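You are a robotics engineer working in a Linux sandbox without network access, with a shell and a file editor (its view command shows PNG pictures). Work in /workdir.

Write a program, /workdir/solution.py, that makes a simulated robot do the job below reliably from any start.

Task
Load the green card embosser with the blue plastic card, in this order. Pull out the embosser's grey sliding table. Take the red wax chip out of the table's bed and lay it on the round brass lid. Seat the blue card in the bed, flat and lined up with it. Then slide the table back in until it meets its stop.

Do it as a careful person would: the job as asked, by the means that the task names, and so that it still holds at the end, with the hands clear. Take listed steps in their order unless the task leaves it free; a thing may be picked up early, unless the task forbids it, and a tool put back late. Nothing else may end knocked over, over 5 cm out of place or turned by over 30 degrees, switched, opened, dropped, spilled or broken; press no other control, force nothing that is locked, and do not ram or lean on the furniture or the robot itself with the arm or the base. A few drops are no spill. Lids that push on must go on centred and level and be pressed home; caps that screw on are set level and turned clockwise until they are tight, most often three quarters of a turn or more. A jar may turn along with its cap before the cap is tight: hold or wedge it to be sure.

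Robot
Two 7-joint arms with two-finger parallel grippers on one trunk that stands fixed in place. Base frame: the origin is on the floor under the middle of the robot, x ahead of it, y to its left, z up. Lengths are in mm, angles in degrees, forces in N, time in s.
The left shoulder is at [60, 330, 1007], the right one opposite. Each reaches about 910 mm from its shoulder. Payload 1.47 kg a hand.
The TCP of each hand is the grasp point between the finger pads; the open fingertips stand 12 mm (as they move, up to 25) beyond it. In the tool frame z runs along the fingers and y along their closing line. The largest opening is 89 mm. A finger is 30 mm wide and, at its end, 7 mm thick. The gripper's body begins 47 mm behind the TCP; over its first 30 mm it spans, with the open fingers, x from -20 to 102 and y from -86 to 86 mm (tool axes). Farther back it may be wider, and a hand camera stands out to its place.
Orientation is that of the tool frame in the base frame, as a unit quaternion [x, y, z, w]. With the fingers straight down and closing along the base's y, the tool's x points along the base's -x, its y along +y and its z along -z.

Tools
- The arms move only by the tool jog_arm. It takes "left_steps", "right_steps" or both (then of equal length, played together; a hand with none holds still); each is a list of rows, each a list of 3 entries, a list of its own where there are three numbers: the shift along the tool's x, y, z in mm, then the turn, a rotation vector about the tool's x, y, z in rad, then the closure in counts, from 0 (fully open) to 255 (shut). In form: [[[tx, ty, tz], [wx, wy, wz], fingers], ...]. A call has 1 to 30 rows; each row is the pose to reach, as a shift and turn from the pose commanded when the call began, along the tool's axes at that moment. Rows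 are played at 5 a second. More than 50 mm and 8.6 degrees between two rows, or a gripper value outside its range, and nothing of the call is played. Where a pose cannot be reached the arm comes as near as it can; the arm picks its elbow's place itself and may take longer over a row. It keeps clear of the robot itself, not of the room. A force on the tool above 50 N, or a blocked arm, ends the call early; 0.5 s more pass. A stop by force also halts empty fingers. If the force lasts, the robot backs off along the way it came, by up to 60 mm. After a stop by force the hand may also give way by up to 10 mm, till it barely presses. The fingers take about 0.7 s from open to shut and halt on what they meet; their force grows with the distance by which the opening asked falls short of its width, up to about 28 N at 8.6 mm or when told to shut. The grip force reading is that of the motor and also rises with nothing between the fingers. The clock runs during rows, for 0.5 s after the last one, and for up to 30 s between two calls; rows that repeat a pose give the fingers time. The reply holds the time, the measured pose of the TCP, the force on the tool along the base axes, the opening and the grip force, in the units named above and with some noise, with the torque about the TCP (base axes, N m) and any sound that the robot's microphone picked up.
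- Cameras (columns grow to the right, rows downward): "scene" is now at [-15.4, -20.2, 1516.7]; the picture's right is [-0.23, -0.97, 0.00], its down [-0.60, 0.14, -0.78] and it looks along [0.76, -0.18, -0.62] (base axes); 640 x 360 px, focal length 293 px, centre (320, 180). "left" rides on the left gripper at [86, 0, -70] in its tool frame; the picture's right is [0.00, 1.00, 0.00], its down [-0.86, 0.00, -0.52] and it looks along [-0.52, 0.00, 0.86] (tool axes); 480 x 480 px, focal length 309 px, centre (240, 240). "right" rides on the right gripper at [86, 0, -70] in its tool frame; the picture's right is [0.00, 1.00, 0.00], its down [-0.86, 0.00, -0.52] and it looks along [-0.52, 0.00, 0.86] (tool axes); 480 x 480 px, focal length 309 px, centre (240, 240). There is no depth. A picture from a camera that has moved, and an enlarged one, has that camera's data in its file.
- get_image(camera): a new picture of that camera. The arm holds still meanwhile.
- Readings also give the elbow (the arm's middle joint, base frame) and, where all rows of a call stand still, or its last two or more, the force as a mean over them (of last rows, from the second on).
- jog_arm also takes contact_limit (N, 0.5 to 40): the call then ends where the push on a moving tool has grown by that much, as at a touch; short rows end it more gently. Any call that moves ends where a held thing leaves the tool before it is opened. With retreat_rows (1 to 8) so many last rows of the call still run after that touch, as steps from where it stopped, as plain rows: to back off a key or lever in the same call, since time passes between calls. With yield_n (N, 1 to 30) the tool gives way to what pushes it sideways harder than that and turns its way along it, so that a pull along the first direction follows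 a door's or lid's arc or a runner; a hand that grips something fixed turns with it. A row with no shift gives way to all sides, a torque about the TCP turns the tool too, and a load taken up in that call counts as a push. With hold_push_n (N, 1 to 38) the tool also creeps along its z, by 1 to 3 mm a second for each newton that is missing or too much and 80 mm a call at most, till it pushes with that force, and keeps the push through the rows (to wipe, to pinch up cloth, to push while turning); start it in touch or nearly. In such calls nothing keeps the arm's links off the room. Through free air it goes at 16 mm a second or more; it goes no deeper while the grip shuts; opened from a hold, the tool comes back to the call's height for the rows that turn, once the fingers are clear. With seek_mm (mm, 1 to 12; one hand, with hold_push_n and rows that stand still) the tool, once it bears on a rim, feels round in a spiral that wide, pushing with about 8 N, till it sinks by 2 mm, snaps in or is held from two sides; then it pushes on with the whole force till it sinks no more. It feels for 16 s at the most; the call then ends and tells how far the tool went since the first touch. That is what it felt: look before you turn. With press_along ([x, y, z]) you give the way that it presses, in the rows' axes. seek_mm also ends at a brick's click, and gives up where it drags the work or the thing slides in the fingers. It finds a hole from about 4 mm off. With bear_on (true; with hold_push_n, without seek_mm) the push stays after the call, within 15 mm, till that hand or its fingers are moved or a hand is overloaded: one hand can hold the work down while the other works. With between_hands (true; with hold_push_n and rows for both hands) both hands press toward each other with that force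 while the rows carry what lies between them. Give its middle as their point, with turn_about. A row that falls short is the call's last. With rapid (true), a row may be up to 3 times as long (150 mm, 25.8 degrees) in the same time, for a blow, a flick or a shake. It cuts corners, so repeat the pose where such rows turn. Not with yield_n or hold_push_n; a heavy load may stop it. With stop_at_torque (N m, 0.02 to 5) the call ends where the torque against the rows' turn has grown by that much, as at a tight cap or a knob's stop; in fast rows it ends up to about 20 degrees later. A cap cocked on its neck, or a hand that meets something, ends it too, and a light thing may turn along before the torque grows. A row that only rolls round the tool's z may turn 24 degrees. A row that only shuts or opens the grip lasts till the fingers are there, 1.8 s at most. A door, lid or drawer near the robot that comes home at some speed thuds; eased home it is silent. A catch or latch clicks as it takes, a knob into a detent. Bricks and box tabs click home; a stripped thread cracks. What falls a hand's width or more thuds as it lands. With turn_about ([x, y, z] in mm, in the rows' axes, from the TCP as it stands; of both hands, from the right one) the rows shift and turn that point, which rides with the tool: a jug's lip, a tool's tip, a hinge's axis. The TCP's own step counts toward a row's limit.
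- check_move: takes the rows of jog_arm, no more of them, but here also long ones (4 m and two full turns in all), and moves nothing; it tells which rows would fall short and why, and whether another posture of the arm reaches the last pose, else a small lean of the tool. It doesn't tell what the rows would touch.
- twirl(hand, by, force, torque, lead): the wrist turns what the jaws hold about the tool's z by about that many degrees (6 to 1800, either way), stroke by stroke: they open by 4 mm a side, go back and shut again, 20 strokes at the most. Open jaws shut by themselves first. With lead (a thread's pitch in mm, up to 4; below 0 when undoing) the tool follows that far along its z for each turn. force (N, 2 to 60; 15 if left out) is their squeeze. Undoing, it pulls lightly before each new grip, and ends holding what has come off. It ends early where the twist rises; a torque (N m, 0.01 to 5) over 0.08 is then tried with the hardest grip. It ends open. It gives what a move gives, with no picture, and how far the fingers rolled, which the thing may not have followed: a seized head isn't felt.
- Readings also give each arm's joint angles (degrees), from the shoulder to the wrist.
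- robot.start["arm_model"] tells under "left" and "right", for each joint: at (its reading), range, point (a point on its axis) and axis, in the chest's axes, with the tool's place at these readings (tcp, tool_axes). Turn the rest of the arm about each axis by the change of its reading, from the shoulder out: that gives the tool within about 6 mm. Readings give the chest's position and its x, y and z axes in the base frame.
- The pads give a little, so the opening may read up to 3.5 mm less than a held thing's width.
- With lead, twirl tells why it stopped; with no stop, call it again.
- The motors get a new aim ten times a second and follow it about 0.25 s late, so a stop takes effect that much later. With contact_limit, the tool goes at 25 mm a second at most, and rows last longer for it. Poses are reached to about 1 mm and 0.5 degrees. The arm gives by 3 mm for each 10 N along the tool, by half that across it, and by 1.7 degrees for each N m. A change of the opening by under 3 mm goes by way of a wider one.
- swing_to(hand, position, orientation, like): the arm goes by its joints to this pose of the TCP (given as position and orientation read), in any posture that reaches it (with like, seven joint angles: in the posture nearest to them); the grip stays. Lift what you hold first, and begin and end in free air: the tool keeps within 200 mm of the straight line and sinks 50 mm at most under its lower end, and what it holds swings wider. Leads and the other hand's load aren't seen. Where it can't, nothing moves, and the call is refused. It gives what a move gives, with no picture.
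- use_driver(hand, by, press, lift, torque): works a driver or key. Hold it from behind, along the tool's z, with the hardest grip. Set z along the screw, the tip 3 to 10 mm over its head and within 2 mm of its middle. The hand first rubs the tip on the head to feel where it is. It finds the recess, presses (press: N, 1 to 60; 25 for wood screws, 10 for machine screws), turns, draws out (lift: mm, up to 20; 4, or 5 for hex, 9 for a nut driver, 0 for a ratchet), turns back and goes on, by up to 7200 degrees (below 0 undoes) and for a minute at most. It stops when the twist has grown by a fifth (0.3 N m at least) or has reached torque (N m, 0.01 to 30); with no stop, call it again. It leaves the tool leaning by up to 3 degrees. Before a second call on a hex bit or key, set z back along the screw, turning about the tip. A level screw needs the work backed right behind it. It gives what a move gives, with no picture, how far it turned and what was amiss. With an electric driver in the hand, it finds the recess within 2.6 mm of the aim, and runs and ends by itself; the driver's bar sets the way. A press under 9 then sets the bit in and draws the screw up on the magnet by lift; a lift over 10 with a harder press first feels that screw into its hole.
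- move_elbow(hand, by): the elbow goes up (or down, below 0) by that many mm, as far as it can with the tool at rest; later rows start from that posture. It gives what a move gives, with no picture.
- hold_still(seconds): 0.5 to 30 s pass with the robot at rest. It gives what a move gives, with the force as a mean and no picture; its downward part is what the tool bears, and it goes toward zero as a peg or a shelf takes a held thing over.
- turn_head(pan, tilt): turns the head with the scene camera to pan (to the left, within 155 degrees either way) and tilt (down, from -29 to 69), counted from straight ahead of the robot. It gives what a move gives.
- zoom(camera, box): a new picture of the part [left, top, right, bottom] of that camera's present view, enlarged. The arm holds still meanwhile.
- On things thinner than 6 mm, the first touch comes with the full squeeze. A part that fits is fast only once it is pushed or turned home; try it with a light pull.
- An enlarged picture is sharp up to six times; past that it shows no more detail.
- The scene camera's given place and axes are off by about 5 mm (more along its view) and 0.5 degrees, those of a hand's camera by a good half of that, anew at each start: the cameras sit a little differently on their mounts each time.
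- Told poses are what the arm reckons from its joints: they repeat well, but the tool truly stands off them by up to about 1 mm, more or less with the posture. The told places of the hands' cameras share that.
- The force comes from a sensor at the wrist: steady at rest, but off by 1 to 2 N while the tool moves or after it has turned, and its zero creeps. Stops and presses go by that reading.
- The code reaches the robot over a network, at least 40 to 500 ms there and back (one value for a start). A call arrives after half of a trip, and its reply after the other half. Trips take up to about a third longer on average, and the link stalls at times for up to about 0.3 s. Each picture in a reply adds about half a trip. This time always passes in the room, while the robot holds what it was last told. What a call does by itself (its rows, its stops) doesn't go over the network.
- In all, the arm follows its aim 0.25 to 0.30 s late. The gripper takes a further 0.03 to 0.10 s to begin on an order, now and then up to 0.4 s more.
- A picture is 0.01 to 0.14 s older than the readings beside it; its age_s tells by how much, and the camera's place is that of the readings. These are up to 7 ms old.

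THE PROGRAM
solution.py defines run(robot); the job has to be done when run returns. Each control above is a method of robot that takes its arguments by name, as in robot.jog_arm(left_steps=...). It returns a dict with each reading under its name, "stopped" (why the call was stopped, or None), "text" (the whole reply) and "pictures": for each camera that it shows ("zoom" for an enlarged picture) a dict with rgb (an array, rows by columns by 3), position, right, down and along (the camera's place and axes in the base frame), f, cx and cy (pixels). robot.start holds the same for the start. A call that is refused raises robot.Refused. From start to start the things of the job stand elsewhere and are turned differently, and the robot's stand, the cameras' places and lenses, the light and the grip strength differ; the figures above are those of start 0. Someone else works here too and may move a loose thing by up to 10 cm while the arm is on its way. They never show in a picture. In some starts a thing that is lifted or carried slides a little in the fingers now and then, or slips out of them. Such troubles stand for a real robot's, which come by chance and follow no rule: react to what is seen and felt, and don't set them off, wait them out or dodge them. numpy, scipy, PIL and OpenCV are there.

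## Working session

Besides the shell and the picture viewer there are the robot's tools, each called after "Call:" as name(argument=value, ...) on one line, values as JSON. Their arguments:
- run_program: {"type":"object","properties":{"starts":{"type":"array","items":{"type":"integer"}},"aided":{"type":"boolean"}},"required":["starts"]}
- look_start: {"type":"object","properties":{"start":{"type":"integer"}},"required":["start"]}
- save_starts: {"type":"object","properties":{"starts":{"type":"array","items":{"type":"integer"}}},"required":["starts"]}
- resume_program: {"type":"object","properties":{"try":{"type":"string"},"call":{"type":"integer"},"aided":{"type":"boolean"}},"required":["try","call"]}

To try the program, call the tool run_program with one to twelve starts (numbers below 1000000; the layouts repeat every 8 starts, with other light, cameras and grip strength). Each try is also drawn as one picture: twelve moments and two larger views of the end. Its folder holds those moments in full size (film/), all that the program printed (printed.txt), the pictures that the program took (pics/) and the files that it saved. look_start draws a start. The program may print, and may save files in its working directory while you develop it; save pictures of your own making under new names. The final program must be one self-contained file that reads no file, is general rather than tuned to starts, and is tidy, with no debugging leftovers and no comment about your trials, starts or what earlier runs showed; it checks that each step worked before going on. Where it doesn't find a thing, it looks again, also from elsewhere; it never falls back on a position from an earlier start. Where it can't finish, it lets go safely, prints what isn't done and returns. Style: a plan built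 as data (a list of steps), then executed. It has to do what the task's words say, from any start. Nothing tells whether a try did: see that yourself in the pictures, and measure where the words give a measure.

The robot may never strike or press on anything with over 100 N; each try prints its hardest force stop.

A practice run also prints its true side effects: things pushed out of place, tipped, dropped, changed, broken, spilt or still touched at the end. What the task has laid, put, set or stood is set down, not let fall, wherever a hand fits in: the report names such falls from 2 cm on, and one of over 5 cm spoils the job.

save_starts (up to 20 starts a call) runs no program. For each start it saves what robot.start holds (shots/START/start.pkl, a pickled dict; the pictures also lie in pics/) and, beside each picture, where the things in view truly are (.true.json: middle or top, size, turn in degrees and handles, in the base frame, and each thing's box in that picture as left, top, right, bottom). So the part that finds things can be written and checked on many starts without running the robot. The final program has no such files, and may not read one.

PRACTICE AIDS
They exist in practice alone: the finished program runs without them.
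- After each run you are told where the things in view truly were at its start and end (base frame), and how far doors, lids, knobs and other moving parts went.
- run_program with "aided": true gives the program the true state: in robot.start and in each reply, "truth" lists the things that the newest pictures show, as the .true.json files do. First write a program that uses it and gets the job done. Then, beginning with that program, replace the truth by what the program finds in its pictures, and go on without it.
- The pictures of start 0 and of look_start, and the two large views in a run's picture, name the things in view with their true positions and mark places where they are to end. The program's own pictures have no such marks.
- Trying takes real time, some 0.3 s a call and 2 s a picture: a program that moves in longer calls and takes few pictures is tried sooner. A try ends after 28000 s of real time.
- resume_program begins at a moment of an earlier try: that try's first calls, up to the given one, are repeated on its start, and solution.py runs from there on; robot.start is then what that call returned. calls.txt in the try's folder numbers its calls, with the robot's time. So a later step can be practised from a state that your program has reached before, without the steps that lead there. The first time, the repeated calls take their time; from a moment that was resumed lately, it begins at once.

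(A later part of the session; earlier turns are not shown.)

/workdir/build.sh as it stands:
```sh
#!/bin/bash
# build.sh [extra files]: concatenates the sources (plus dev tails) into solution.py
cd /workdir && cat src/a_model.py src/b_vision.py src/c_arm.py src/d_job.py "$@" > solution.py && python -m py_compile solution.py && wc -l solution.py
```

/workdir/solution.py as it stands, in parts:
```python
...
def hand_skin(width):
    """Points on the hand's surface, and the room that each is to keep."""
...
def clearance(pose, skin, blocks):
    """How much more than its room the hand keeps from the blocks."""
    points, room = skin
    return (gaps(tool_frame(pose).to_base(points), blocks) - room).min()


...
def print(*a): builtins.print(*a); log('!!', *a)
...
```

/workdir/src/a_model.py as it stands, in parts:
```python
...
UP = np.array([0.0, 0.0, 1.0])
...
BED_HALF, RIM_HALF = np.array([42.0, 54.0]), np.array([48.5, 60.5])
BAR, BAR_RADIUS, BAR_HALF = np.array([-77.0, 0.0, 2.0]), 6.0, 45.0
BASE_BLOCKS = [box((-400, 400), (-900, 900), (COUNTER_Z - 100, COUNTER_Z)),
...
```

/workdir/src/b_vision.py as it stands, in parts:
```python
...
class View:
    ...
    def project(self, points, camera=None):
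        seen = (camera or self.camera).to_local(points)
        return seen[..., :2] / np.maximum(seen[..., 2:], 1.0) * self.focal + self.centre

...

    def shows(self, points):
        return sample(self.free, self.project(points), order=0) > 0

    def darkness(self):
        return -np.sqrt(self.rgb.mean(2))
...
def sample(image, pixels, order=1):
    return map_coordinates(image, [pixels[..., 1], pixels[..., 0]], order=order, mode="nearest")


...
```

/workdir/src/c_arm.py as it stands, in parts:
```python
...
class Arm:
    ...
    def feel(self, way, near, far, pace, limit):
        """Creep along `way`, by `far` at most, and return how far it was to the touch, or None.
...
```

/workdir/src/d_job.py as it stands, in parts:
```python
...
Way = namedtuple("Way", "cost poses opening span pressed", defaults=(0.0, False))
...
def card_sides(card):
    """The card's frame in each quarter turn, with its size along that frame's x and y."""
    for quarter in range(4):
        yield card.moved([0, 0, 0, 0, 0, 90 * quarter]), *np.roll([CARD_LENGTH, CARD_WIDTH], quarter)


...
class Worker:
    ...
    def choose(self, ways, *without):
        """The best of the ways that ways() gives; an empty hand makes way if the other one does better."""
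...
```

```bash
cd /workdir && sed -n 1,420p src/d_job.py
```

```text
# ---------------------------------------------------------------- what is known of the counter

class Scene:
    """Where the things were last seen or felt. `doubted` names those that have to be found again."""

    def __init__(self):
        self.embosser, self.slide, self.at_stop = None, 0.0, False
        self.things, self.doubted, self.held = {}, set(LOOSE_THINGS), None
        self.shifts = Counter()

    @property
    def bed(self):
        return Frame(self.embosser.to_base((-self.slide, 0, 0)), self.embosser.axes)

    @property
    def counter(self):
        return self.embosser.origin[2] + COUNTER_Z

    def loose_blocks(self, names):
        for name in sorted(self.things.keys() & set(names) - {self.held}):
            thing = self.things[name]
            if name in ROUND_THINGS:
                radius, height = ROUND_THINGS[name]
                yield placed([disc(0, 0, radius, (-height, 0))], thing)
            else:
                level = Frame(thing.origin, turn("z", thing.yaw))
                points = level.to_local(thing.to_base(SHAPES[name]))
                yield placed([box(*zip(points.min(0), points.max(0)))], level)

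    def obstacles(self, *without):
        fixed = {"base": placed(BASE_BLOCKS, self.embosser), "press": placed(PRESS_BLOCKS, self.embosser),
                 "table": placed(TABLE_BLOCKS, self.bed)}
        return np.vstack([*(blocks for name, blocks in fixed.items() if name not in without),
                          *self.loose_blocks(self.things.keys() - set(without))])

    def floors(self):
        """The blocks that a small thing may lie on."""
        return np.vstack([placed(BASE_BLOCKS[:2], self.embosser), placed(TABLE_BLOCKS[:1], self.bed),
                          *self.loose_blocks(("lid", "cork"))])

    def sight(self, name, view):
        """Look for a loose thing in a view and note where it is; False if it doesn't show."""
        if name == "lid":
            thing = find_lid(view, self.counter)
        elif name == "chip":
            thing = find_chip(view, self.floors())
        else:
            thing = find_card(view, self.counter)
        if thing is not None:
            self.things[name] = self.settled(thing) if name == "card" else thing
        return thing is not None

    def review(self, view):
        """Note where the doubted things are, as far as a view shows them, and keep an eye on a laid chip."""
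        was_laid = self.chip_is_laid()
        wanted = self.doubted | ({"lid", "chip"} if was_laid or "chip" in self.doubted else set())
        for name in LOOSE_THINGS:
            if name in wanted and self.sight(name, view):
                self.doubted.discard(name)
        if was_laid and not self.chip_is_laid():
            self.doubted |= {"lid", "chip"}

    def drift(self, name, view):
        """How far the chip or card lies from where it was seen, or None if it isn't about there."""
        thing = self.things[name]
        if name == "card":
            seen, match = refine_card(view, thing, (10, 10, 0.01, 0.01, 0.01, 10))
            seen = seen if match > 0.45 else None
        else:
            seen = find_chip(view, self.floors())
        if seen is None or np.linalg.norm(seen.origin - thing.origin) > 4 or abs(wrap(seen.yaw - thing.yaw, 180)) > 15:
            return None
        return (seen.origin - thing.origin) * [1, 1, 0]

    def settled(self, card):
        """The card's frame, brought to rest on the floor that it nearly touches."""
        floors = self.floors()
        points = card.to_base(np.vstack([CARD_CORNERS, [0, 0, 0]]))
        gap = min(point[2] - floor_under(point, floors) for point in points) - CARD_THICK
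        return Frame(card.origin - gap * UP, card.axes) if abs(gap) < 4 else card

    def note_cork(self):
        """A card that is found level and high above the counter lies on a cork."""
        card = self.things["card"]
        if card.slope < 5 and card.origin[2] - floor_under(card.origin, self.floors()) > CORK_HEIGHT - 6:
            self.things.setdefault("cork", Frame([*card.origin[:2], self.counter + CORK_HEIGHT]))

    def note_slide(self, slide):
        """The table has moved, and with it what lies on it."""
        bed, self.slide = self.bed, slide
        for name in self.things.keys() & {"chip", "card"}:
            place = bed.to_local(self.things[name].origin)
            if np.all(np.abs(place[:2]) < RIM_HALF):
                self.things[name] = Frame(self.bed.to_base(place), self.things[name].axes)

    def lies_known(self, name):
        return name in self.things and name not in self.doubted and name != self.held

    def table_is_out(self):
        return self.slide > TRAVEL - 4

    def table_is_in(self):
        return self.at_stop and self.slide < 3

    def chip_is_laid(self):
        if not (self.lies_known("chip") and self.lies_known("lid")):
            return False
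        return np.linalg.norm((self.things["chip"].origin - self.things["lid"].origin)[:2]) < 18

    def card_is_on_table(self):
        card = self.things["card"].seen_from(self.bed)
        return card.to_base(CARD_CORNERS)[:, 2].min() > -5 and np.all(np.abs(card.origin[:2]) < RIM_HALF + 25)

    def card_is_seated(self):
        """Flat, in line and within the rim; also on the bed's middle, unless it can't be moved there."""
        if not self.lies_known("card"):
            return False
        card = self.things["card"].seen_from(self.bed)
        inside = np.all(np.abs(card.to_base(CARD_CORNERS)) < [*BED_HALF + 0.7, 7])
        centred = np.all(np.abs(card.origin) < 6) or self.shifts["card"] >= 3
        return inside and centred and card.slope < 4 and abs(wrap(card.yaw - 90, 180)) < 4


# ---------------------------------------------------------------- ways to do a thing

# One way to use the hand: what it costs, the poses it passes through, the fingers' opening, the
# width of what they are to grip, and whether they bear down while they work.
Way = namedtuple("Way", "cost poses opening span pressed", defaults=(0.0, False))

BAR_OPEN, CHIP_OPEN = 26, 30
HOVER = 10.0


def ways_to_look(scene, point, distance):
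    for heading, lean in product((0, -30, 30, -60, 60), (36, 46, 56)):
        pose = pose_for(CAMERA_PLACE + distance * CAMERA_AXIS, point, [scene.embosser.yaw + heading, lean, 0])
        yield Way(abs(heading) / 10 + (lean - 36) / 5, [pose], FULL_OPEN)


def ways_to_slide(scene, goal):
    """Grips on the table's handle, with the hand tilted away from the press."""
    for side, tilt in product((1, -1), (32, 38, 26)):
        angles = [scene.embosser.yaw - 90 * side, 0, tilt * side]
        yield Way(abs(tilt - 32) / 2,
                  [pose_for([0, 0, tip_length(2 * BAR_RADIUS) - 6], scene.embosser.to_base(BAR - [out, 0, 0]), angles)
                   for out in (scene.slide, goal)], BAR_OPEN)


def ways_to_grip_chip(scene):
    """Grips about square to two opposite faces of the chip, with the toe just above what it lies on."""
    chip = scene.things["chip"]
    points = chip.to_base(CHIP_CORNERS)
    faces = [chip.yaw - CHIP_FACE, chip.yaw + CHIP_FACE] if chip.slope < 45 else [bearing(chip.axes[:, 2]) + 90]
    for face, flip, skew, lean, above, room in product(faces, (0, 180), (0, -10, 10, -20, 20), (32, 42, 22),
                                                       (2, 6), (22, 10)):
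        heading = wrap(face + flip + skew)
        level = turn("z", heading)
        _, span, height = np.ptp(points @ level, axis=0)
        point = chip.origin + level @ [(lean - 45) / 5, 0, above - height / 2]
        poses = [pose_for(toe(span), at, [heading, lean, 0]) for at in (point, scene.things["lid"].origin + 25 * UP)]
        yield Way(abs(heading) / 30 + abs(skew) + abs(lean - 32) / 5 + above - room / 5, poses, round(span) + room, span)


def ways_to_shift_chip(scene):
    """Wipes of the shut fingers that draw the chip by its top to where there is room round it."""
    chip, blocks = scene.things["chip"], scene.obstacles("chip", "press")
    heights = chip.to_base(CHIP_CORNERS)[:, 2]
    walls, top = blocks[tops(blocks) > heights.min() + 2], np.r_[chip.origin[:2], heights.max() + 3]

    def cost(shift):
        room = side_gaps(chip.origin + np.linspace(0, shift, 8), walls).min(1, initial=40)
        jam = max(0.0, min(room[0], 16) - room.min())
        return np.linalg.norm(shift) - 3 * room[-1] + 20 * jam + abs(shift @ scene.bed.axes[:, 0])

    shift = min((turn("z", heading) @ [distance, 0, 0]
                 for heading, distance in product(range(0, 360, 15), range(12, 50, 6))), key=cost)
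    for heading, lean, ahead in product(range(-90, 91, 15), (35, 20, 48), (0, 3, 6, 9)):
        poses = [pose_for(toe(0), top + ahead * unit(shift) + gone, [heading, lean, 0]) for gone in (0, shift)]
        yield Way(10 * ahead + abs(heading) / 3 + abs(lean - 35), poses, 0, pressed=True)


def ways_to_lay_chip(scene, in_hand, angles):
    """Poses that hold the chip a little above the lid."""
    lid = scene.things["lid"].origin
    for spin, spot in product(range(-90, 91, 15), ((0, 0), (10, 0), (-10, 0), (0, 10), (0, -10))):
        turned = angles + [spin, 0, 0]
        below = (tool_axes(turned) @ (in_hand.origin - toe(CHIP_WIDTH)))[2]
        pose = pose_for(in_hand.origin, lid + [*spot, below + 2], turned)
        yield Way(abs(spin) / 15 + np.hypot(*spot), [pose], CHIP_OPEN)


def ways_to_seat_card(scene, in_hand, span, most_roll=24, pitches=(0, -6, 6, -12, 12), spots=(0, -3, 3)):
    """Poses that hold the card in line with the bed, HOVER above touching it; low and level is best."""
    feet = np.vstack([in_hand.to_base(CARD_CORNERS), *map(corners, finger_blocks(span)[:2])]) - in_hand.origin
    for yaw, roll, pitch in product((-90, 90), range(-most_roll, most_roll + 1, 3), pitches):
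        axes = scene.bed.axes @ turn("ZXY", [yaw, roll, pitch]) @ in_hand.axes.T
        height = -(feet @ axes[2]).min()
        for x in spots:
            pose = pose_for(in_hand.origin, scene.bed.to_base((x, 0, height + HOVER)), tool_angles(axes))
            yield Way(height + (abs(roll) + abs(pitch)) / 2 + 3 * abs(x), [pose], min(round(span) + 6, FULL_OPEN))


def card_sides(card):
    """The card's frame in each quarter turn, with its size along that frame's x and y."""
    for quarter in range(4):
        yield card.moved([0, 0, 0, 0, 0, 90 * quarter]), *np.roll([CARD_LENGTH, CARD_WIDTH], quarter)


def ways_to_grip_card(scene):
    """Grips on two opposite edges of the card, each with a pose that seats it.

    Where the fingertips have room under the card they go that deep. Otherwise they stop just
    above what it lies on, to be pressed onto that before they shut.
    """
    card, blocks = scene.things["card"], scene.obstacles("card")
    depths = ((7, 12, 0), (5, 10, 4), (5, 5, 8), (3, 5, 14), (-0.7, 5, 22))
    for (side, length, span), share, lean in product(card_sides(card), np.linspace(-0.39, 0.39, 7), (20, 30, 38, 45, 52)):
        heading, roll = wrap(bearing(side.axes[:, 1]) - 90), np.degrees(np.arcsin(side.axes[2, 1]))
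        for depth, room, cost in depths:
            pressed, opening = depth < 0, min(span + room, FULL_OPEN)
            if abs(roll) > (4.5 if pressed else 35) or abs(heading) > 135:
                continue
            sunk = depth + pressed * abs(side.axes[2, 1]) * span / 2
            grip = pose_for(toe(span), side.to_base((share * length, 0, 0)) - sunk * UP,
                            [heading, lean, 0 if pressed else roll])
            in_hand = card.seen_from(tool_frame(grip))
            if 10 < in_hand.slope < 60 and all(clearance(grip, hand_skin(width), blocks) >= 0 for width in (opening, span)):
                cost += 20 * abs(share) + abs(lean - 38) / 4 + (span - CARD_WIDTH) / 2
                for seat in ways_to_seat_card(scene, in_hand, span, most_roll=15, pitches=[0], spots=[0]):
                    yield Way(cost + seat.cost, [grip, *seat.poses], opening, span, pressed)
                break


def card_shift_cost(scene):
    """A function that rates level shifts of the card by how well it can be gripped after them."""
    card, bed = scene.things["card"], scene.bed
    outline = card.to_base(np.vstack([CARD_CORNERS, along(loop(CARD_CORNERS))]))
    if scene.card_is_on_table():
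        return lambda shift: 10 * np.linalg.norm(bed.to_local(card.origin + shift)[:2])
    blocks = scene.obstacles("card", "press")[1:]
    known_ground = cv2.convexHull(np.vstack([outline, *map(corners, blocks)])[:, :2].astype(np.float32))
    low = outline[outline[:, 2] < outline[:, 2].min() + 4]
    walls = blocks[tops(blocks) > low[:, 2].min()]
    fingers = card.to_base([(x, y, 0) for x in (-15, 15) for y in (-42, 42)])
    downhill = card.axes[:, 2] * [1, 1, 0]

    def overlap(points, others):
        return max(0.0, 2 - side_gaps(points, others).min())

    def cost(shift):
        jam = max(overlap(low + share * shift, walls) for share in np.linspace(0, 1, 10)) - overlap(low, walls)
        astray = max(0.0, -cv2.pointPolygonTest(known_ground, (card.origin + shift)[:2].tolist(), True))
        toward_edge = max(0.0, -shift @ bed.axes[:, 0])
        return (np.linalg.norm(shift) - 100 * unit(shift) @ downhill + 10 * overlap(outline + shift, blocks)
                + 4 * overlap(fingers + shift, blocks) + 20 * jam + 10 * astray + 3 * toward_edge)

    return cost


def ways_to_shift_card(scene):
    """Moves of the shut fingers that push the card by a raised edge, or wipe it along if it is level."""
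    card, cost = scene.things["card"], card_shift_cost(scene)
    for (side, length, span), distance in product(card_sides(card), (12, 24, 40)):
        inward = unit(side.axes[:, 1] * [1, 1, 0])
        outcome = cost(distance * inward)
        for share, depth, flip, lean in product(np.linspace(-0.4, 0.4, 5), (8, 3), (-90, 90), (35, 20, 48)):
            point = side.to_base((share * length, -span / 2, 0)) - depth * UP
            if point[2] > scene.counter + 1:
                poses = [pose_for(toe(0), point + (gone - 7) * inward, [wrap(bearing(inward) + flip), lean, 0])
                         for gone in (-5, distance / 2, distance)]
                yield Way(outcome + 100 * abs(share) - 2 * depth + abs(lean - 35) / 5, poses, 0)
    # A wipe on the table must not go inward, or it would take the table along.
    headings = range(90, 271, 10) if scene.card_is_on_table() else range(0, 360, 15)
    shift = min((scene.bed.axes @ turn("z", heading) @ [distance, 0, 0]
                 for heading, distance in product(headings, range(3, 70, 3))), key=cost)
    for heading, lean in product(range(-90, 91, 15), (35, 20, 48)):
        poses = [pose_for(toe(0), card.origin + 3 * UP + gone, [heading, lean, 0]) for gone in (0, shift)]
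        misfit = np.degrees(abs(tool_axes(poses[0][3:])[:, 1] @ card.axes[:, 2]))
        yield Way(cost(shift) + 25 * card.slope + 10 * misfit + abs(heading) / 30 + abs(lean - 35) / 5,
                  poses, 0, pressed=True)


# ---------------------------------------------------------------- the work

NEAR, FAR = 240.0, 370.0
WIPE_FORCE, PINCH_FORCE = 5, 14
HEAD_POSES = ((0, 38), (-30, 38), (30, 38), (0, 52), (-60, 42), (60, 42), (0, 24))
EMBOSSER_LOOKS = ((5, 0, 0), (0, 0, 10), (0, 35, 20), (25, -35, 40), (15, 10, 0), (-10, -15, 25))
SEARCH_SPOTS = ((-150, -140), (-150, 140), (-130, -300), (-130, 300))


class Worker:
    """Looks, moves and handles things with one arm at a time, while the other one rests."""

    def __init__(self, robot):
        self.robot, self.scene = robot, Scene()
        self.arms = [Arm(robot, "left"), Arm(robot, "right")]
        self.arm, self.in_hand = None, None
        self.embosser_candidates = self.scan_for_embosser()

    # moving

    def best_way(self, ways, blocks, arms):
        """The cheapest arm and way whose poses are all within reach and clear of the blocks."""
        rated = [(way.cost + sum(map(arm.strain, way.poses)) + 6 * (arm is not self.arm), arm, way)
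                 for way in ways for arm in arms]
        for cost, arm, way in sorted(rated, key=lambda entry: entry[0]):
            if cost < np.inf and all(clearance(pose, hand_skin(way.opening), blocks) >= 0 for pose in way.poses):
                return arm, way
        raise NoRoom("no pose of the hand is both clear and within reach")

    def choose(self, ways, *without):
        """The best of the ways that ways() gives; an empty hand makes way if the other one does better."""
        arm, way = self.best_way(ways(), self.scene.obstacles(*without), [self.arm] if self.scene.held else self.arms)
        if arm is self.arm:
            return way
        self.rest()
        self.arm = arm
        self.measure_embosser()
        return self.best_way(ways(), self.scene.obstacles(*without), [arm])[1]

    def route(self, goal, blocks):
        """The corners of a clear path to the goal: straight if it can be, else higher and farther back."""
        arm = self.arm
        skins = [hand_skin(width) for width in {round(arm.width), round(arm.width if self.scene.held else arm.opening)}]
        if self.scene.held == "card":
            edge = self.in_hand.to_base(along(loop(CARD_CORNERS)))
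            skins.append((edge, np.ones(len(edge))))
        skin = tuple(np.concatenate(part) for part in zip(*skins))
        least = min(4.0, clearance(arm.pose, skin, blocks), clearance(goal, skin, blocks)) - 0.5
        detours = [up * UP - back * self.scene.embosser.axes[:, 0]
                   for up, back in ((0, 0), (12, 0), (0, 30), (12, 40), (50, 0), (50, 50), (110, 120))]
        routes = [np.array([arm.pose, shifted(arm.pose, first), shifted(goal, last), goal])
                  for first, last in product(detours, repeat=2)]
        for route in sorted(routes, key=lambda legs: np.linalg.norm(np.diff(legs[:, :3], axis=0), axis=1).sum()):
            poses = np.vstack([waypoints(start, end, 10) for start, end in zip(route, route[1:])])
            if all(arm.stretch(pose) < REACH + 6 and clearance(pose, skin, blocks) > least for pose in poses):
                return route
        raise NoRoom("there is no clear path for the hand")

    def travel(self, goal, *without):
        """Go to a pose: briskly high above the counter, and feeling for contact near it."""
        arm, route = self.arm, self.route(goal, self.scene.obstacles(*without))
        legs = [(start, end) for start, end in zip(route, route[1:]) if np.any(start != end)]
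        for start, end in legs:
            poses = np.vstack([start, waypoints(start, end, 10)])
            low = poses[:, 2] < self.scene.counter + 125
            for guarded, steps in groupby(range(1, len(poses)), key=lambda k: low[k - 1] or low[k]):
                stopped = arm.glide(poses[max(steps)], **({"contact_limit": GUARD} if guarded else {}))
                self.check_hold()
                if stopped:
                    raise Setback(stopped)
        if not arm.is_at(goal, 1.0):
            arm.glide(goal, contact_limit=GUARD)
        if not arm.is_at(goal, 3.0):
            raise ShortReach("the arm falls short of its pose")

    def rise(self, height):
        self.arm.glide(shifted(self.arm.pose, height * UP), 4, contact_limit=GUARD)

    def rest(self):
        if self.arm is not None:
            self.travel(self.arm.rest)
            self.arm = None

    def check_hold(self, seen_fallen=False):
        arm, scene, name = self.arm, self.scene, self.scene.held
        if name and (seen_fallen or not arm.holds):
            self.let_go(arm.width + 8)
            scene.things[name] = Frame([*scene.things[name].origin[:2], scene.counter + 10])
            raise Setback(f"the {name} is no longer between the fingers")

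    def tool_point(self, point):
        return self.arm.tool.to_base(point)

    # looking

    def head_view(self, point, span):
        """An enlarged picture from the head, `span` wide around a point."""
        whole = View(self.robot.get_image(camera="scene")["pictures"]["scene"])
        size = np.array(whole.free.shape[::-1])
        half = size / 2 * np.clip(span * whole.scale(point) / size[0], 1 / 6, 0.9)
        middle = np.clip(whole.project(point), half, size - half)
        frame = [int(value) for value in np.r_[middle - half, middle + half]]
        return View(self.robot.zoom(camera="scene", box=frame)["pictures"]["zoom"])

    def hand_view(self):
        """A picture from the working hand, whose camera is calibrated once its fingers show clearly."""
        arm = self.arm
        picture = arm.picture()
        if arm.mount is None and arm.width > FULL_OPEN - 2:
            arm.mount = find_mount(View(picture), arm.tool, arm.width)
        view = View(picture) if arm.mount is None else View(picture, arm.mount)
        view.hide(finger_blocks(arm.width) + WRIST_BLOCKS[:1], arm.tool)
        view.hide(PRESS_BLOCKS, self.scene.embosser)
        return view

    def look_at(self, point, distance=NEAR):
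        arm, scene = self.arm, self.scene
        ways = ways_to_look(scene, point, distance)
        self.travel(self.best_way(ways, scene.obstacles(), [arm])[1].poses[0])
        if not scene.held:
            arm.set_fingers(FULL_OPEN)
        return self.hand_view()

    def scan_for_embosser(self):
        """Frames of things that the head takes for the embosser: sure ones first, then mere guesses."""
        unsure = []
        for pan, tilt in HEAD_POSES:
            self.robot.turn_head(pan=pan, tilt=tilt)
            guesses = embosser_guesses(View(self.robot.get_image(camera="scene")["pictures"]["scene"]))
            unsure += [(pan, tilt, guess) for guess in guesses[:1]]
            for guess in guesses[:2]:
                view = self.head_view(guess.origin, 500)
                view.hide(PRESS_BLOCKS, guess)
                frame, _, match = fit_embosser(view, guess)
                if match > 0.62:
                    yield frame
        for pan, tilt, guess in unsure[:2]:
            self.robot.turn_head(pan=pan, tilt=tilt)
```

```bash
cd /workdir && sed -n '421,$p' src/d_job.py; cat src/z_dev.py; cat mktest.py
```

```text
            yield guess

    def measure_embosser(self):
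        """Measure the embosser and its table with the hand's camera till two looks agree; returns the view."""
        scene = self.scene
        for back, side, farther in EMBOSSER_LOOKS:
            view = self.look_at(scene.embosser.to_base((-TRAVEL - back, side, 0)), NEAR + farther)
            frame, slide, match = fit_embosser(view, scene.embosser, scene.slide)
            if match > 0.84:
                agrees = np.linalg.norm(frame.origin - scene.embosser.origin) < 4
                scene.embosser, scene.slide = frame, slide
                if agrees and self.arm.mount is not None:
                    return view
        raise Unseen("the hand's camera does not make out the embosser")

    def places_to_look(self, name):
        """Points and distances to look from: where a thing was, where the head sees it, all round."""
        scene = self.scene
        if name in scene.things:
            yield scene.things[name].origin, NEAR
            yield scene.things[name].origin - 50 * scene.embosser.axes[:, 0], NEAR + 60
        if not scene.held:
            self.travel(self.arm.rest)
            if scene.sight(name, self.head_view(scene.bed.origin, 900)):
                yield scene.things[name].origin, NEAR + 60
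        for spot in SEARCH_SPOTS:
            yield scene.embosser.to_base([*spot, COUNTER_Z]), FAR

    def locate(self, name):
        self.scene.doubted.add(name)
        for point, distance in self.places_to_look(name):
            try:
                self.scene.review(self.look_at(point, distance))
            except NoRoom:
                continue
            if name not in self.scene.doubted:
                return
        raise Setback(f"the {name} is nowhere to be seen")

    # handling

    def take_handle(self, grip):
        """Feel the fingers down round the handle's bar and shut them; False if they don't hold it."""
        arm = self.arm
        across, _, fingers = tool_axes(grip[3:]).T
        self.travel(shifted(grip, -60 * fingers))
        arm.set_fingers(BAR_OPEN)
        for aside in (0, 2.5, -2.5):
            arm.glide(shifted(grip, aside * across - 20 * fingers), contact_limit=GUARD)
            touch = arm.feel(fingers, 17, 20, 3, 6)
            if touch is None or touch > 17:
                arm.set_fingers(0)
                return abs(arm.width - 2 * BAR_RADIUS) < 4
        return False

    def slide_table(self, goal):
        """Take the table by its handle, ease it to its stop at `goal` and let go; returns a view of it."""
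        scene = self.scene
        grip = self.choose(lambda: ways_to_slide(scene, goal), "table", "chip", "card").poses[0]
        arm, scene.at_stop, touch = self.arm, False, None
        if self.take_handle(grip):
            start, outward, distance = arm.pose, -scene.embosser.axes[:, 0], abs(goal - scene.slide)
            way = outward if goal else -outward
            arm.glide(shifted(start, max(0.0, distance - 5) * way), 4, contact_limit=20)
            left = distance - (arm.pose - start)[:3] @ way
            touch = arm.feel(way, left - 2, left + 6, max(0.3, left / 50), 8)
            scene.note_slide(np.clip(scene.slide + (arm.pose - start)[:3] @ outward, 0, TRAVEL))
        arm.set_fingers(BAR_OPEN)
        arm.glide(shifted(arm.pose, -40 * arm.tool.axes[:, 2]), contact_limit=GUARD)
        view = self.measure_embosser()
        if touch is None or abs(scene.slide - goal) > 4:
            raise Setback("the table has not met its stop")
        scene.at_stop = True
        return view

    def hover_over(self, name, ways):
        """Bring the open hand right above a thing that still lies as planned; returns the way to grip it."""
        scene = self.scene
        for _ in range(4):
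            way = self.choose(lambda: ways(scene), name)
            arm, planned = self.arm, scene.things[name]
            above = self.above(name, way)
            arm.opening = way.opening
            self.travel(above)
            drift = scene.drift(name, self.hand_view())
            if drift is None:
                self.locate(name)
                if np.linalg.norm(scene.things[name].origin - planned.origin) > 3:
                    continue
                arm.opening, drift = way.opening, np.zeros(3)
                self.travel(above)
            arm.glide(shifted(above, drift), contact_limit=GUARD)
            return way._replace(poses=[shifted(way.poses[0], drift)])
        raise Setback(f"the {name} does not stay where it was seen")

    def above(self, name, way):
        """A way's first pose, raised till the toe is clear above the thing."""
        top = self.scene.things[name].to_base(SHAPES[name])[:, 2].max()
        sunk = top - tool_frame(way.poses[0]).to_base(toe(way.opening))[2]
        return shifted(way.poses[0], (sunk + HOVER) * UP)

    def lift(self, name, way, squeeze):
        """Shut the fingers on a thing, by `squeeze` more than it is wide, and lift it clear."""
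        arm, scene = self.arm, self.scene
        self.in_hand = scene.things[name].seen_from(arm.tool)
        arm.set_fingers(way.span - squeeze)
        if not arm.holds or arm.width > way.span + 7:
            scene.doubted.add(name)
            arm.set_fingers(way.opening)
            raise Setback(f"the fingers did not shut on the {name}")
        scene.held = name
        self.rise(max(HOVER, scene.bed.origin[2] + HOVER + 2 - self.tool_point(toe(arm.width))[2]))
        self.check_hold()

    def sink_to(self, name, pose):
        depth = self.arm.pose[2] - pose[2]
        touch = self.arm.feel(-UP, depth - 3, depth, 3, 4)
        if touch is not None and touch < depth - 3:
            self.scene.doubted.add(name)
            raise Setback(f"the fingers meet something before they are round the {name}")
        if touch is not None:
            self.rise(1)

    def set_down(self, height, opening):
        """Lower what is held by about `height` till it or the fingers touch, and let go of it."""
        arm, scene, name = self.arm, self.scene, self.scene.held
        touch = arm.feel(-UP, height - 3, height + 5, 1.5, 3)
        self.check_hold()
        if touch is None or touch < height - 7:
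            raise Setback(f"the {name} does not touch down where it should")
        self.rise(0.6)
        self.let_go(opening)
        self.rise(height - 2)

    def let_go(self, opening):
        scene, tool = self.scene, self.arm.tool
        self.arm.set_fingers(opening)
        scene.things[scene.held] = Frame(tool.to_base(self.in_hand.origin), tool.axes @ self.in_hand.axes)
        scene.doubted.add(scene.held)
        scene.held = None

    def measure_held_card(self):
        """See how the card sits in the fingers; it may have slid or swung."""
        tool = self.arm.tool
        card = find_card(self.hand_view(), tool.to_base(self.in_hand.origin)[2] - 20)
        if card is not None and np.linalg.norm(card.origin - tool.to_base(self.in_hand.origin)) < 45:
            self.in_hand = card.seen_from(tool)
        self.check_hold(seen_fallen=self.in_hand.to_local(toe(self.arm.width))[2] > 6)

    def shift(self, name, ways):
        """Move a thing that the fingers can't get round to where they can; each time in a less usual way."""
        scene = self.scene
        chance, spread = np.random.default_rng(scene.shifts[name]), 150 * scene.shifts[name]
        way = self.choose(lambda: (way._replace(cost=way.cost + chance.uniform(0, spread)) for way in ways(scene)), name)
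        scene.shifts[name] += 1
        arm, start, end = self.arm, way.poses[0], way.poses[-1]
        arm.opening = 0
        self.travel(self.above(name, way))
        scene.doubted.add(name)
        if way.pressed:
            self.bear_down(start, WIPE_FORCE)
            arm.press(WIPE_FORCE, (end - start)[:3])
        else:
            self.sink_to(name, start)
            arm.glide(end, 3, contact_limit=4)
            arm.glide(shifted(arm.pose, 4 * unit((start - end)[:3])), contact_limit=GUARD)
        self.rise(max(HOVER, self.above(name, way)[2] - arm.pose[2]))

    def bear_down(self, pose, force):
        """Put the fingertips down on what lies just under this pose."""
        depth = self.arm.pose[2] - pose[2]
        self.arm.feel(-UP, depth - 2, depth + 8, 1.0, 2)
        self.arm.press(force)

    # the steps

    def find_embosser(self):
        for arm in self.arms:
            if not arm.is_at(arm.rest, 5):
                arm.glide(arm.rest)
            if not arm.is_at(arm.rest, 5):
                arm.unwind()
        scene = self.scene
        scene.embosser = next(self.embosser_candidates, None)
        if scene.embosser is None:
            raise Setback("the embosser is nowhere to be seen")
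        view = self.head_view(scene.embosser.to_base((-TRAVEL, 0, 0)), 800)
        view.hide(BASE_BLOCKS[1:2] + PRESS_BLOCKS, scene.embosser)
        for name in ("lid", "card"):
            scene.sight(name, view)

    def pull_table(self):
        self.scene.doubted |= {"chip", "card"}
        self.scene.review(self.slide_table(TRAVEL))

    def find_things(self):
        for name in LOOSE_THINGS:
            if name in self.scene.doubted:
                self.locate(name)

    def take_chip(self):
        try:
            way = self.hover_over("chip", ways_to_grip_chip)
        except NoRoom:
            self.shift("chip", ways_to_shift_chip)
            return
        self.sink_to("chip", way.poses[0])
        self.lift("chip", way, squeeze=8)

    def lay_chip(self):
        arm, scene = self.arm, self.scene
        height = scene.bed.origin[2] + HOVER - scene.things["lid"].origin[2]
        for _ in range(4):
            planned = scene.things["lid"]
            way = self.choose(lambda: ways_to_lay_chip(scene, self.in_hand, arm.pose[3:]))
            self.travel(shifted(way.poses[0], height * UP))
            if not scene.sight("lid", self.hand_view()):
                self.locate("lid")
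            if np.linalg.norm(scene.things["lid"].origin - planned.origin) < 12:
                scene.things["lid"] = planned
                break
        else:
            raise Setback("the lid does not stay where it was seen")
        if not arm.is_at(shifted(way.poses[0], height * UP), 3):
            self.travel(shifted(way.poses[0], height * UP))
        self.set_down(height, arm.width + 12)
        scene.doubted.add("lid")
        self.find_things()
        if not scene.chip_is_laid():
            raise Setback("the chip does not lie on the middle of the lid")

    def take_card(self):
        self.scene.note_cork()
        try:
            way = self.hover_over("card", ways_to_grip_card)
        except NoRoom:
            self.shift("card", ways_to_shift_card)
            return
        if way.pressed:
            # Only the fingers' very corners hold the card here; a hard squeeze would pop it out.
            self.bear_down(way.poses[0], PINCH_FORCE)
            self.lift("card", way, squeeze=2.3)
        else:
            self.sink_to("card", way.poses[0])
            self.lift("card", way, squeeze=6)

    def seat_card(self):
        arm, scene = self.arm, self.scene
        for _ in range(4):
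            self.measure_held_card()
            way = self.choose(lambda: ways_to_seat_card(scene, self.in_hand, arm.width))
            there = arm.is_at(way.poses[0], 3.5)
            self.travel(way.poses[0])
            if there:
                break
        self.set_down(HOVER, way.opening)
        scene.things["card"] = Frame(scene.bed.origin, scene.things["card"].axes)
        scene.doubted.add("chip")
        scene.review(self.measure_embosser())
        self.find_things()
        if not scene.card_is_seated():
            raise Setback("the card does not lie flat and in line with the bed")

    def push_table(self):
        view = self.slide_table(0.0)
        self.scene.review(view)
        if self.scene.drift("card", view) is None:
            self.scene.sight("card", view)

    def recover(self, trouble):
        """Get the hand out of touch, so that the next attempt starts in free air."""
        arm, scene = self.arm, self.scene
        if arm is None:
            return
        self.rise(np.clip(scene.bed.origin[2] + HOVER + 2 - self.tool_point(toe(arm.width))[2], 0, 40))
        if isinstance(trouble, (ShortReach, Unseen)) and not scene.held:
            self.rest()
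            if isinstance(trouble, ShortReach):
                arm.unwind()
            elif scene.slide == 0 and not scene.card_is_seated():
                scene.embosser = None

    def finish(self):
        """Set down whatever is still held and take the hand away."""
        if self.scene.held:
            self.arm.feel(-UP, 0, self.tool_point(toe(self.arm.width))[2] - self.scene.counter + 4, 2, 3)
            self.let_go(self.arm.width + 8)
            self.rise(HOVER)
        self.rest()


# ---------------------------------------------------------------- the plan

# A step is worked on until `is_done` holds for what was seen and felt; it gets so many attempts.
Step = namedtuple("Step", "name action is_done attempts")

PLAN = [
    Step("find the embosser", Worker.find_embosser,
         lambda scene: scene.embosser is not None, 4),
    Step("pull the table out", Worker.pull_table,
         lambda scene: scene.table_is_out() or scene.card_is_seated(), 6),
    Step("find the lid, the chip and the card", Worker.find_things,
         lambda scene: not scene.doubted, 24),
    Step("take the chip", Worker.take_chip,
         lambda scene: scene.held == "chip" or scene.chip_is_laid(), 12),
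    Step("lay the chip on the lid", Worker.lay_chip,
         Scene.chip_is_laid, 8),
    Step("take the card", Worker.take_card,
         lambda scene: scene.held == "card" or scene.card_is_seated(), 12),
    Step("seat the card in the bed", Worker.seat_card,
         Scene.card_is_seated, 8),
    Step("slide the table in to its stop", Worker.push_table,
         Scene.table_is_in, 6),
]


def attempt(robot, name, action, *arguments):
    """Run an action; returns what went wrong, or None."""
    try:
        action(*arguments)
    except (Setback, robot.Refused) as trouble:
        print(f"{name}: {trouble}")
        return trouble
    return None


def run(robot):
    worker, used = Worker(robot), Counter()
    while True:
        step = next((step for step in PLAN if not step.is_done(worker.scene)), None)
        if step is None or used[step.name] == step.attempts:
            break
        used[step.name] += 1
        trouble = attempt(robot, step.name, step.action, worker)
        if trouble:
            attempt(robot, "back off", worker.recover, trouble)
    for _ in range(2):
        if not attempt(robot, "clear the hands", worker.finish):
            break
    if step is None:
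        print("Done: the chip lies on the lid, the card is seated and the table is at its stop.")
    else:
        print("Not done: " + "; ".join(left.name for left in PLAN[PLAN.index(step):]))


# ================= DEV TAIL
import builtins, time, traceback, pickle
np.set_printoptions(precision=1, suppress=True, linewidth=220)
LOG = open('log.txt', 'w')
def log(*a): builtins.print(*a, file=LOG, flush=True)
def print(*a): builtins.print(*a); log('!!', *a)
TRUTH = {}; DEV = {'n': 0}; REPLIES = []
class Spy:
    def __init__(s, r): s._r = r; s.start = r.start; s.Refused = r.Refused
    def __getattr__(s, name):
        def call(**kw):
            DEV['n'] += 1
            r = getattr(s._r, name)(**kw)
            for t in r.get('truth', []) or []: TRUTH[t['name']] = t
            REPLIES.append((DEV['n'], name, {k: v for k, v in r.items() if k not in ('pictures', 'text')}))
            if name == 'jog_arm':
                h = 'left' if 'left_steps' in kw else 'right'; rows = kw[h + '_steps']
                ang = tool_angles(Rotation.from_quat(r[h + '_orientation']).as_matrix())
                log(DEV['n'], h[0], len(rows), 'rows ->', np.r_[r[h + '_position'], ang], 'w', r[h + '_gripper_width'], 'F', r[h + '_wrist_force'], 'q', np.round(r[h + '_joint angles']).astype(int).tolist(), 't', r['clock'], {k: v for k, v in kw.items() if k[0] in 'ch'} or '', (r['stopped'] or '')[:62], r.get('heard') or '')
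            else: log(DEV['n'], name, kw)
            return r
        return call
NAMES = {'chip': 'dye chip', 'lid': 'brass lid', 'card': 'prepaid gift card'}
def tr(name):
    t = TRUTH.get(NAMES[name]); return t and (t['centre'], t['yaw'], t['tilt'])
_sight = Scene.sight
def sight(s, name, view):
    ok = _sight(s, name, view); t = s.things.get(name)
    log('   sight', name, ok and np.r_[t.origin, t.yaw, t.slope], 'TRUE', tr(name)); return ok
Scene.sight = sight
def traced(cls, name, after=None):
    f = getattr(cls, name) if cls else globals()[name]
    def g(*a, **k):
        t = time.process_time(); r = f(*a, **k)
        if after: log('   ' + name, after(r, *a), 'cpu', round(time.process_time() - t, 1))
        return r
    setattr(cls, name, g) if cls else globals().__setitem__(name, g)
traced(None, 'find_mount', lambda r, *a: r)
traced(None, 'fit_embosser', lambda r, *a: np.r_[r[0].origin, r[0].yaw, r[1], 100 * r[2]])
traced(Scene, 'drift', lambda r, s, n, v: (n, str(r), tr(n)))
traced(Worker, 'best_way', lambda r, *a: (r[0].hand, round(float(r[1].cost), 1), float(r[1].opening), bool(r[1].pressed), [str(p) for p in r[1].poses]))
traced(Worker, 'route', lambda r, *a: (str((r[1] - r[0])[:3]), str((r[2] - r[3])[:3])))
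traced(Worker, 'measure_held_card', lambda r, w: (str(w.in_hand.origin), str(w.tool_point(w.in_hand.origin)), str(Rotation.from_matrix(w.arm.tool.axes @ w.in_hand.axes).as_euler('ZXY', degrees=True)), 'TRUE', tr('card')))
_attempt = attempt
def attempt(robot, name, *a):
    log('==', name); return _attempt(robot, name, *a)
_run = run
def run(robot):
    DEV['start'] = robot.start
    try: _run(Spy(robot))
    except Exception: print(traceback.format_exc())
    pickle.dump(REPLIES, open('replies.pkl', 'wb'))
import sys,pickle
# mktest.py start:kind:arg ...
T={}
for a in sys.argv[1:]:
    s,k,*v=a.split(':'); d=pickle.load(open(f'shots/{s}/start.pkl','rb'))
    T[tuple(d['left_position'])]=(k,[float(x) for x in v])
open('src/z_test.py','w').write('TESTS = '+repr(T)+'''
def test(kind):
    for p, (k, v) in TESTS.items():
        if k == kind and np.abs(np.array(p) - DEV['start']['left_position']).max() < 1.5 and not DEV.get(kind):
            DEV[kind] = True; log('** TEST', kind, v); return v
def spill(w, goal, v):
    arm = w.arm; p = arm.pose + (goal - arm.pose) * v[0]
    if len(v) > 1: p[0] += v[1]
    if len(v) > 2: p[3] += v[2]
    w.travel(p); o = arm.opening; arm.set_fingers(arm.width + 10); w.rise(4); arm.set_fingers(o); w.check_hold()
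def seat(w):
    v = test('card')
    if v: spill(w, w.choose(lambda: ways_to_seat_card(w.scene, w.in_hand, w.arm.width)).poses[0], v)
    Worker.seat_card(w)
def lay(w):
    v = test('chip')
    if v: spill(w, np.r_[w.scene.things['lid'].origin[:2], w.arm.pose[2:]], v)
    fool(w, 'lid'); Worker.lay_chip(w)
def fool(w, name):
    v = test('fool' + name)
    if v:
        t = w.scene.things[name]; w.scene.things[name] = Frame(t.origin + [v[0], v[1], 0], turn('z', v[2]) @ t.axes)
def take_chip(w): fool(w, 'chip'); Worker.take_chip(w)
def take_card(w): fool(w, 'card'); Worker.take_card(w)
PLAN = [s._replace(action={'seat_card': seat, 'lay_chip': lay, 'take_chip': take_chip, 'take_card': take_card}.get(s.action.__name__, s.action)) for s in PLAN]
''')
```

```bash
cd /workdir && cp -r src src_bak_0708 && python - <<'E'
p='src/d_job.py'; s=open(p).read()
def rep(a,b):
    global s
    assert s.count(a)==1,(a,s.count(a)); s=s.replace(a,b)
rep('''        yield Way(abs(heading) / 30 + abs(skew) + abs(lean - 32) / 5 + above - room / 5, poses, round(span) + room, span)
''','''        cost = abs(heading) / 30 + abs(skew) + abs(lean - 32) / 5 + above - room / 5
        yield Way(cost, poses, round(span) + room, span)
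''')
rep('''    for (side, length, span), share, lean in product(card_sides(card), np.linspace(-0.39, 0.39, 7), (20, 30, 38, 45, 52)):
''','''    shares, leans = np.linspace(-0.39, 0.39, 7), (20, 30, 38, 45, 52)
    for (side, length, span), share, lean in product(card_sides(card), shares, leans):
''')
rep('''            if 10 < in_hand.slope < 60 and all(clearance(grip, hand_skin(width), blocks) >= 0 for width in (opening, span)):
''','''            if 10 < in_hand.slope < 60 and all(clearance(grip, hand_skin(width), blocks) >= 0
                                               for width in (opening, span)):
''')
rep('''        way = self.choose(lambda: (way._replace(cost=way.cost + chance.uniform(0, spread)) for way in ways(scene)), name)
''','''        way = self.choose(lambda: (way._replace(cost=way.cost + chance.uniform(0, spread)) for way in ways(scene)),
                          name)
''')
open(p,'w').write(s)
E
./build.sh && awk 'length>120{print FILENAME": "FNR}' solution.py; python - <<'E'
import ast,re,collections
src=open('/workdir/solution.py').read(); t=ast.parse(src)
loads=collections.Counter(n.id for n in ast.walk(t) if isinstance(n,ast.Name) and isinstance(n.ctx,ast.Load))
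attrs=collections.Counter(n.attr for n in ast.walk(t) if isinstance(n,ast.Attribute) and isinstance(n.ctx,ast.Load))
for n in t.body:
    if isinstance(n,(ast.FunctionDef,ast.ClassDef)) and not loads[n.name]: print('unused',n.name)
    if isinstance(n,ast.Assign):
        for x in ast.walk(n.targets[0]):
            if isinstance(x,ast.Name) and not loads[x.id]: print('unused const',x.id)
    if isinstance(n,(ast.Import,ast.ImportFrom)):
        for a in n.names:
            if not loads[a.asname or a.name]: print('unused import',a.name)
    if isinstance(n,ast.ClassDef):
        for m in n.body:
            if isinstance(m,ast.FunctionDef) and not attrs[m.name] and not m.name.startswith('__'): print('unused method',n.name,m.name)
# unused locals/args
for f in ast.walk(t):
    if isinstance(f,ast.FunctionDef):
        L={n.id for n in ast.walk(f) if isinstance(n,ast.Name) and isinstance(n.ctx,ast.Load)}
        S={n.id for n in ast.walk(f) if isinstance(n,ast.Name) and isinstance(n.ctx,ast.Store)}|{a.arg for a in f.args.args}
        u=S-L-{'_','self'}
        if u: print(f.name,u)
E
```

```text
1475 solution.py
unused const BAR_HALF
unused method View shows
unused run
set_down {'scene'}
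```

```bash
cd /workdir && grep -n "shows(\|BAR_HALF" *.py src/*.py | grep -v "^solution" | head; python - <<'E'
def edit(p,*pairs):
    s=open(p).read()
    for a,b in pairs:
        assert s.count(a)==1,(a,s.count(a)); s=s.replace(a,b)
    open(p,'w').write(s)
edit('src/a_model.py',('BAR, BAR_RADIUS, BAR_HALF = np.array([-77.0, 0.0, 2.0]), 6.0, 45.0','BAR, BAR_RADIUS = np.array([-77.0, 0.0, 2.0]), 6.0'))
edit('src/b_vision.py',('''    def shows(self, points):
        return sample(self.free, self.project(points), order=0) > 0

''',''))
edit('src/d_job.py',('''        arm, scene, name = self.arm, self.scene, self.scene.held
        touch = arm.feel(-UP, height - 3''','''        arm, name = self.arm, self.scene.held
        touch = arm.feel(-UP, height - 3'''))
E
python mktest.py 14:card:0.08 15:card:0.25 16:card:0.7 17:card:0.74 18:chip:0.33 19:chip:0.36 20:chip:0.8 21:chip:0.82 && ./build.sh src/z_dev.py src/z_test.py; ls shots | tr '\n' ' '
```

```text
t7.py:6:    print('  ',n,h,(x.origin-L)[:2],np.round(DBG,2).tolist(), 'vis',v.shows(L+39*turn('z',np.arange(0,360,10)[:,None])[:,:,0]).mean().round(2))
src/a_model.py:150:BAR, BAR_RADIUS, BAR_HALF = np.array([-77.0, 0.0, 2.0]), 6.0, 45.0
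src/b_vision.py:36:    def shows(self, points):
1551 solution.py
0 1 10 11 12 13 14 15 16 17 18 19 2 20 21 22 23 24 25 26 27 28 29 3 30 31 32 33 34 35 4 5 6 7 8 9 
```

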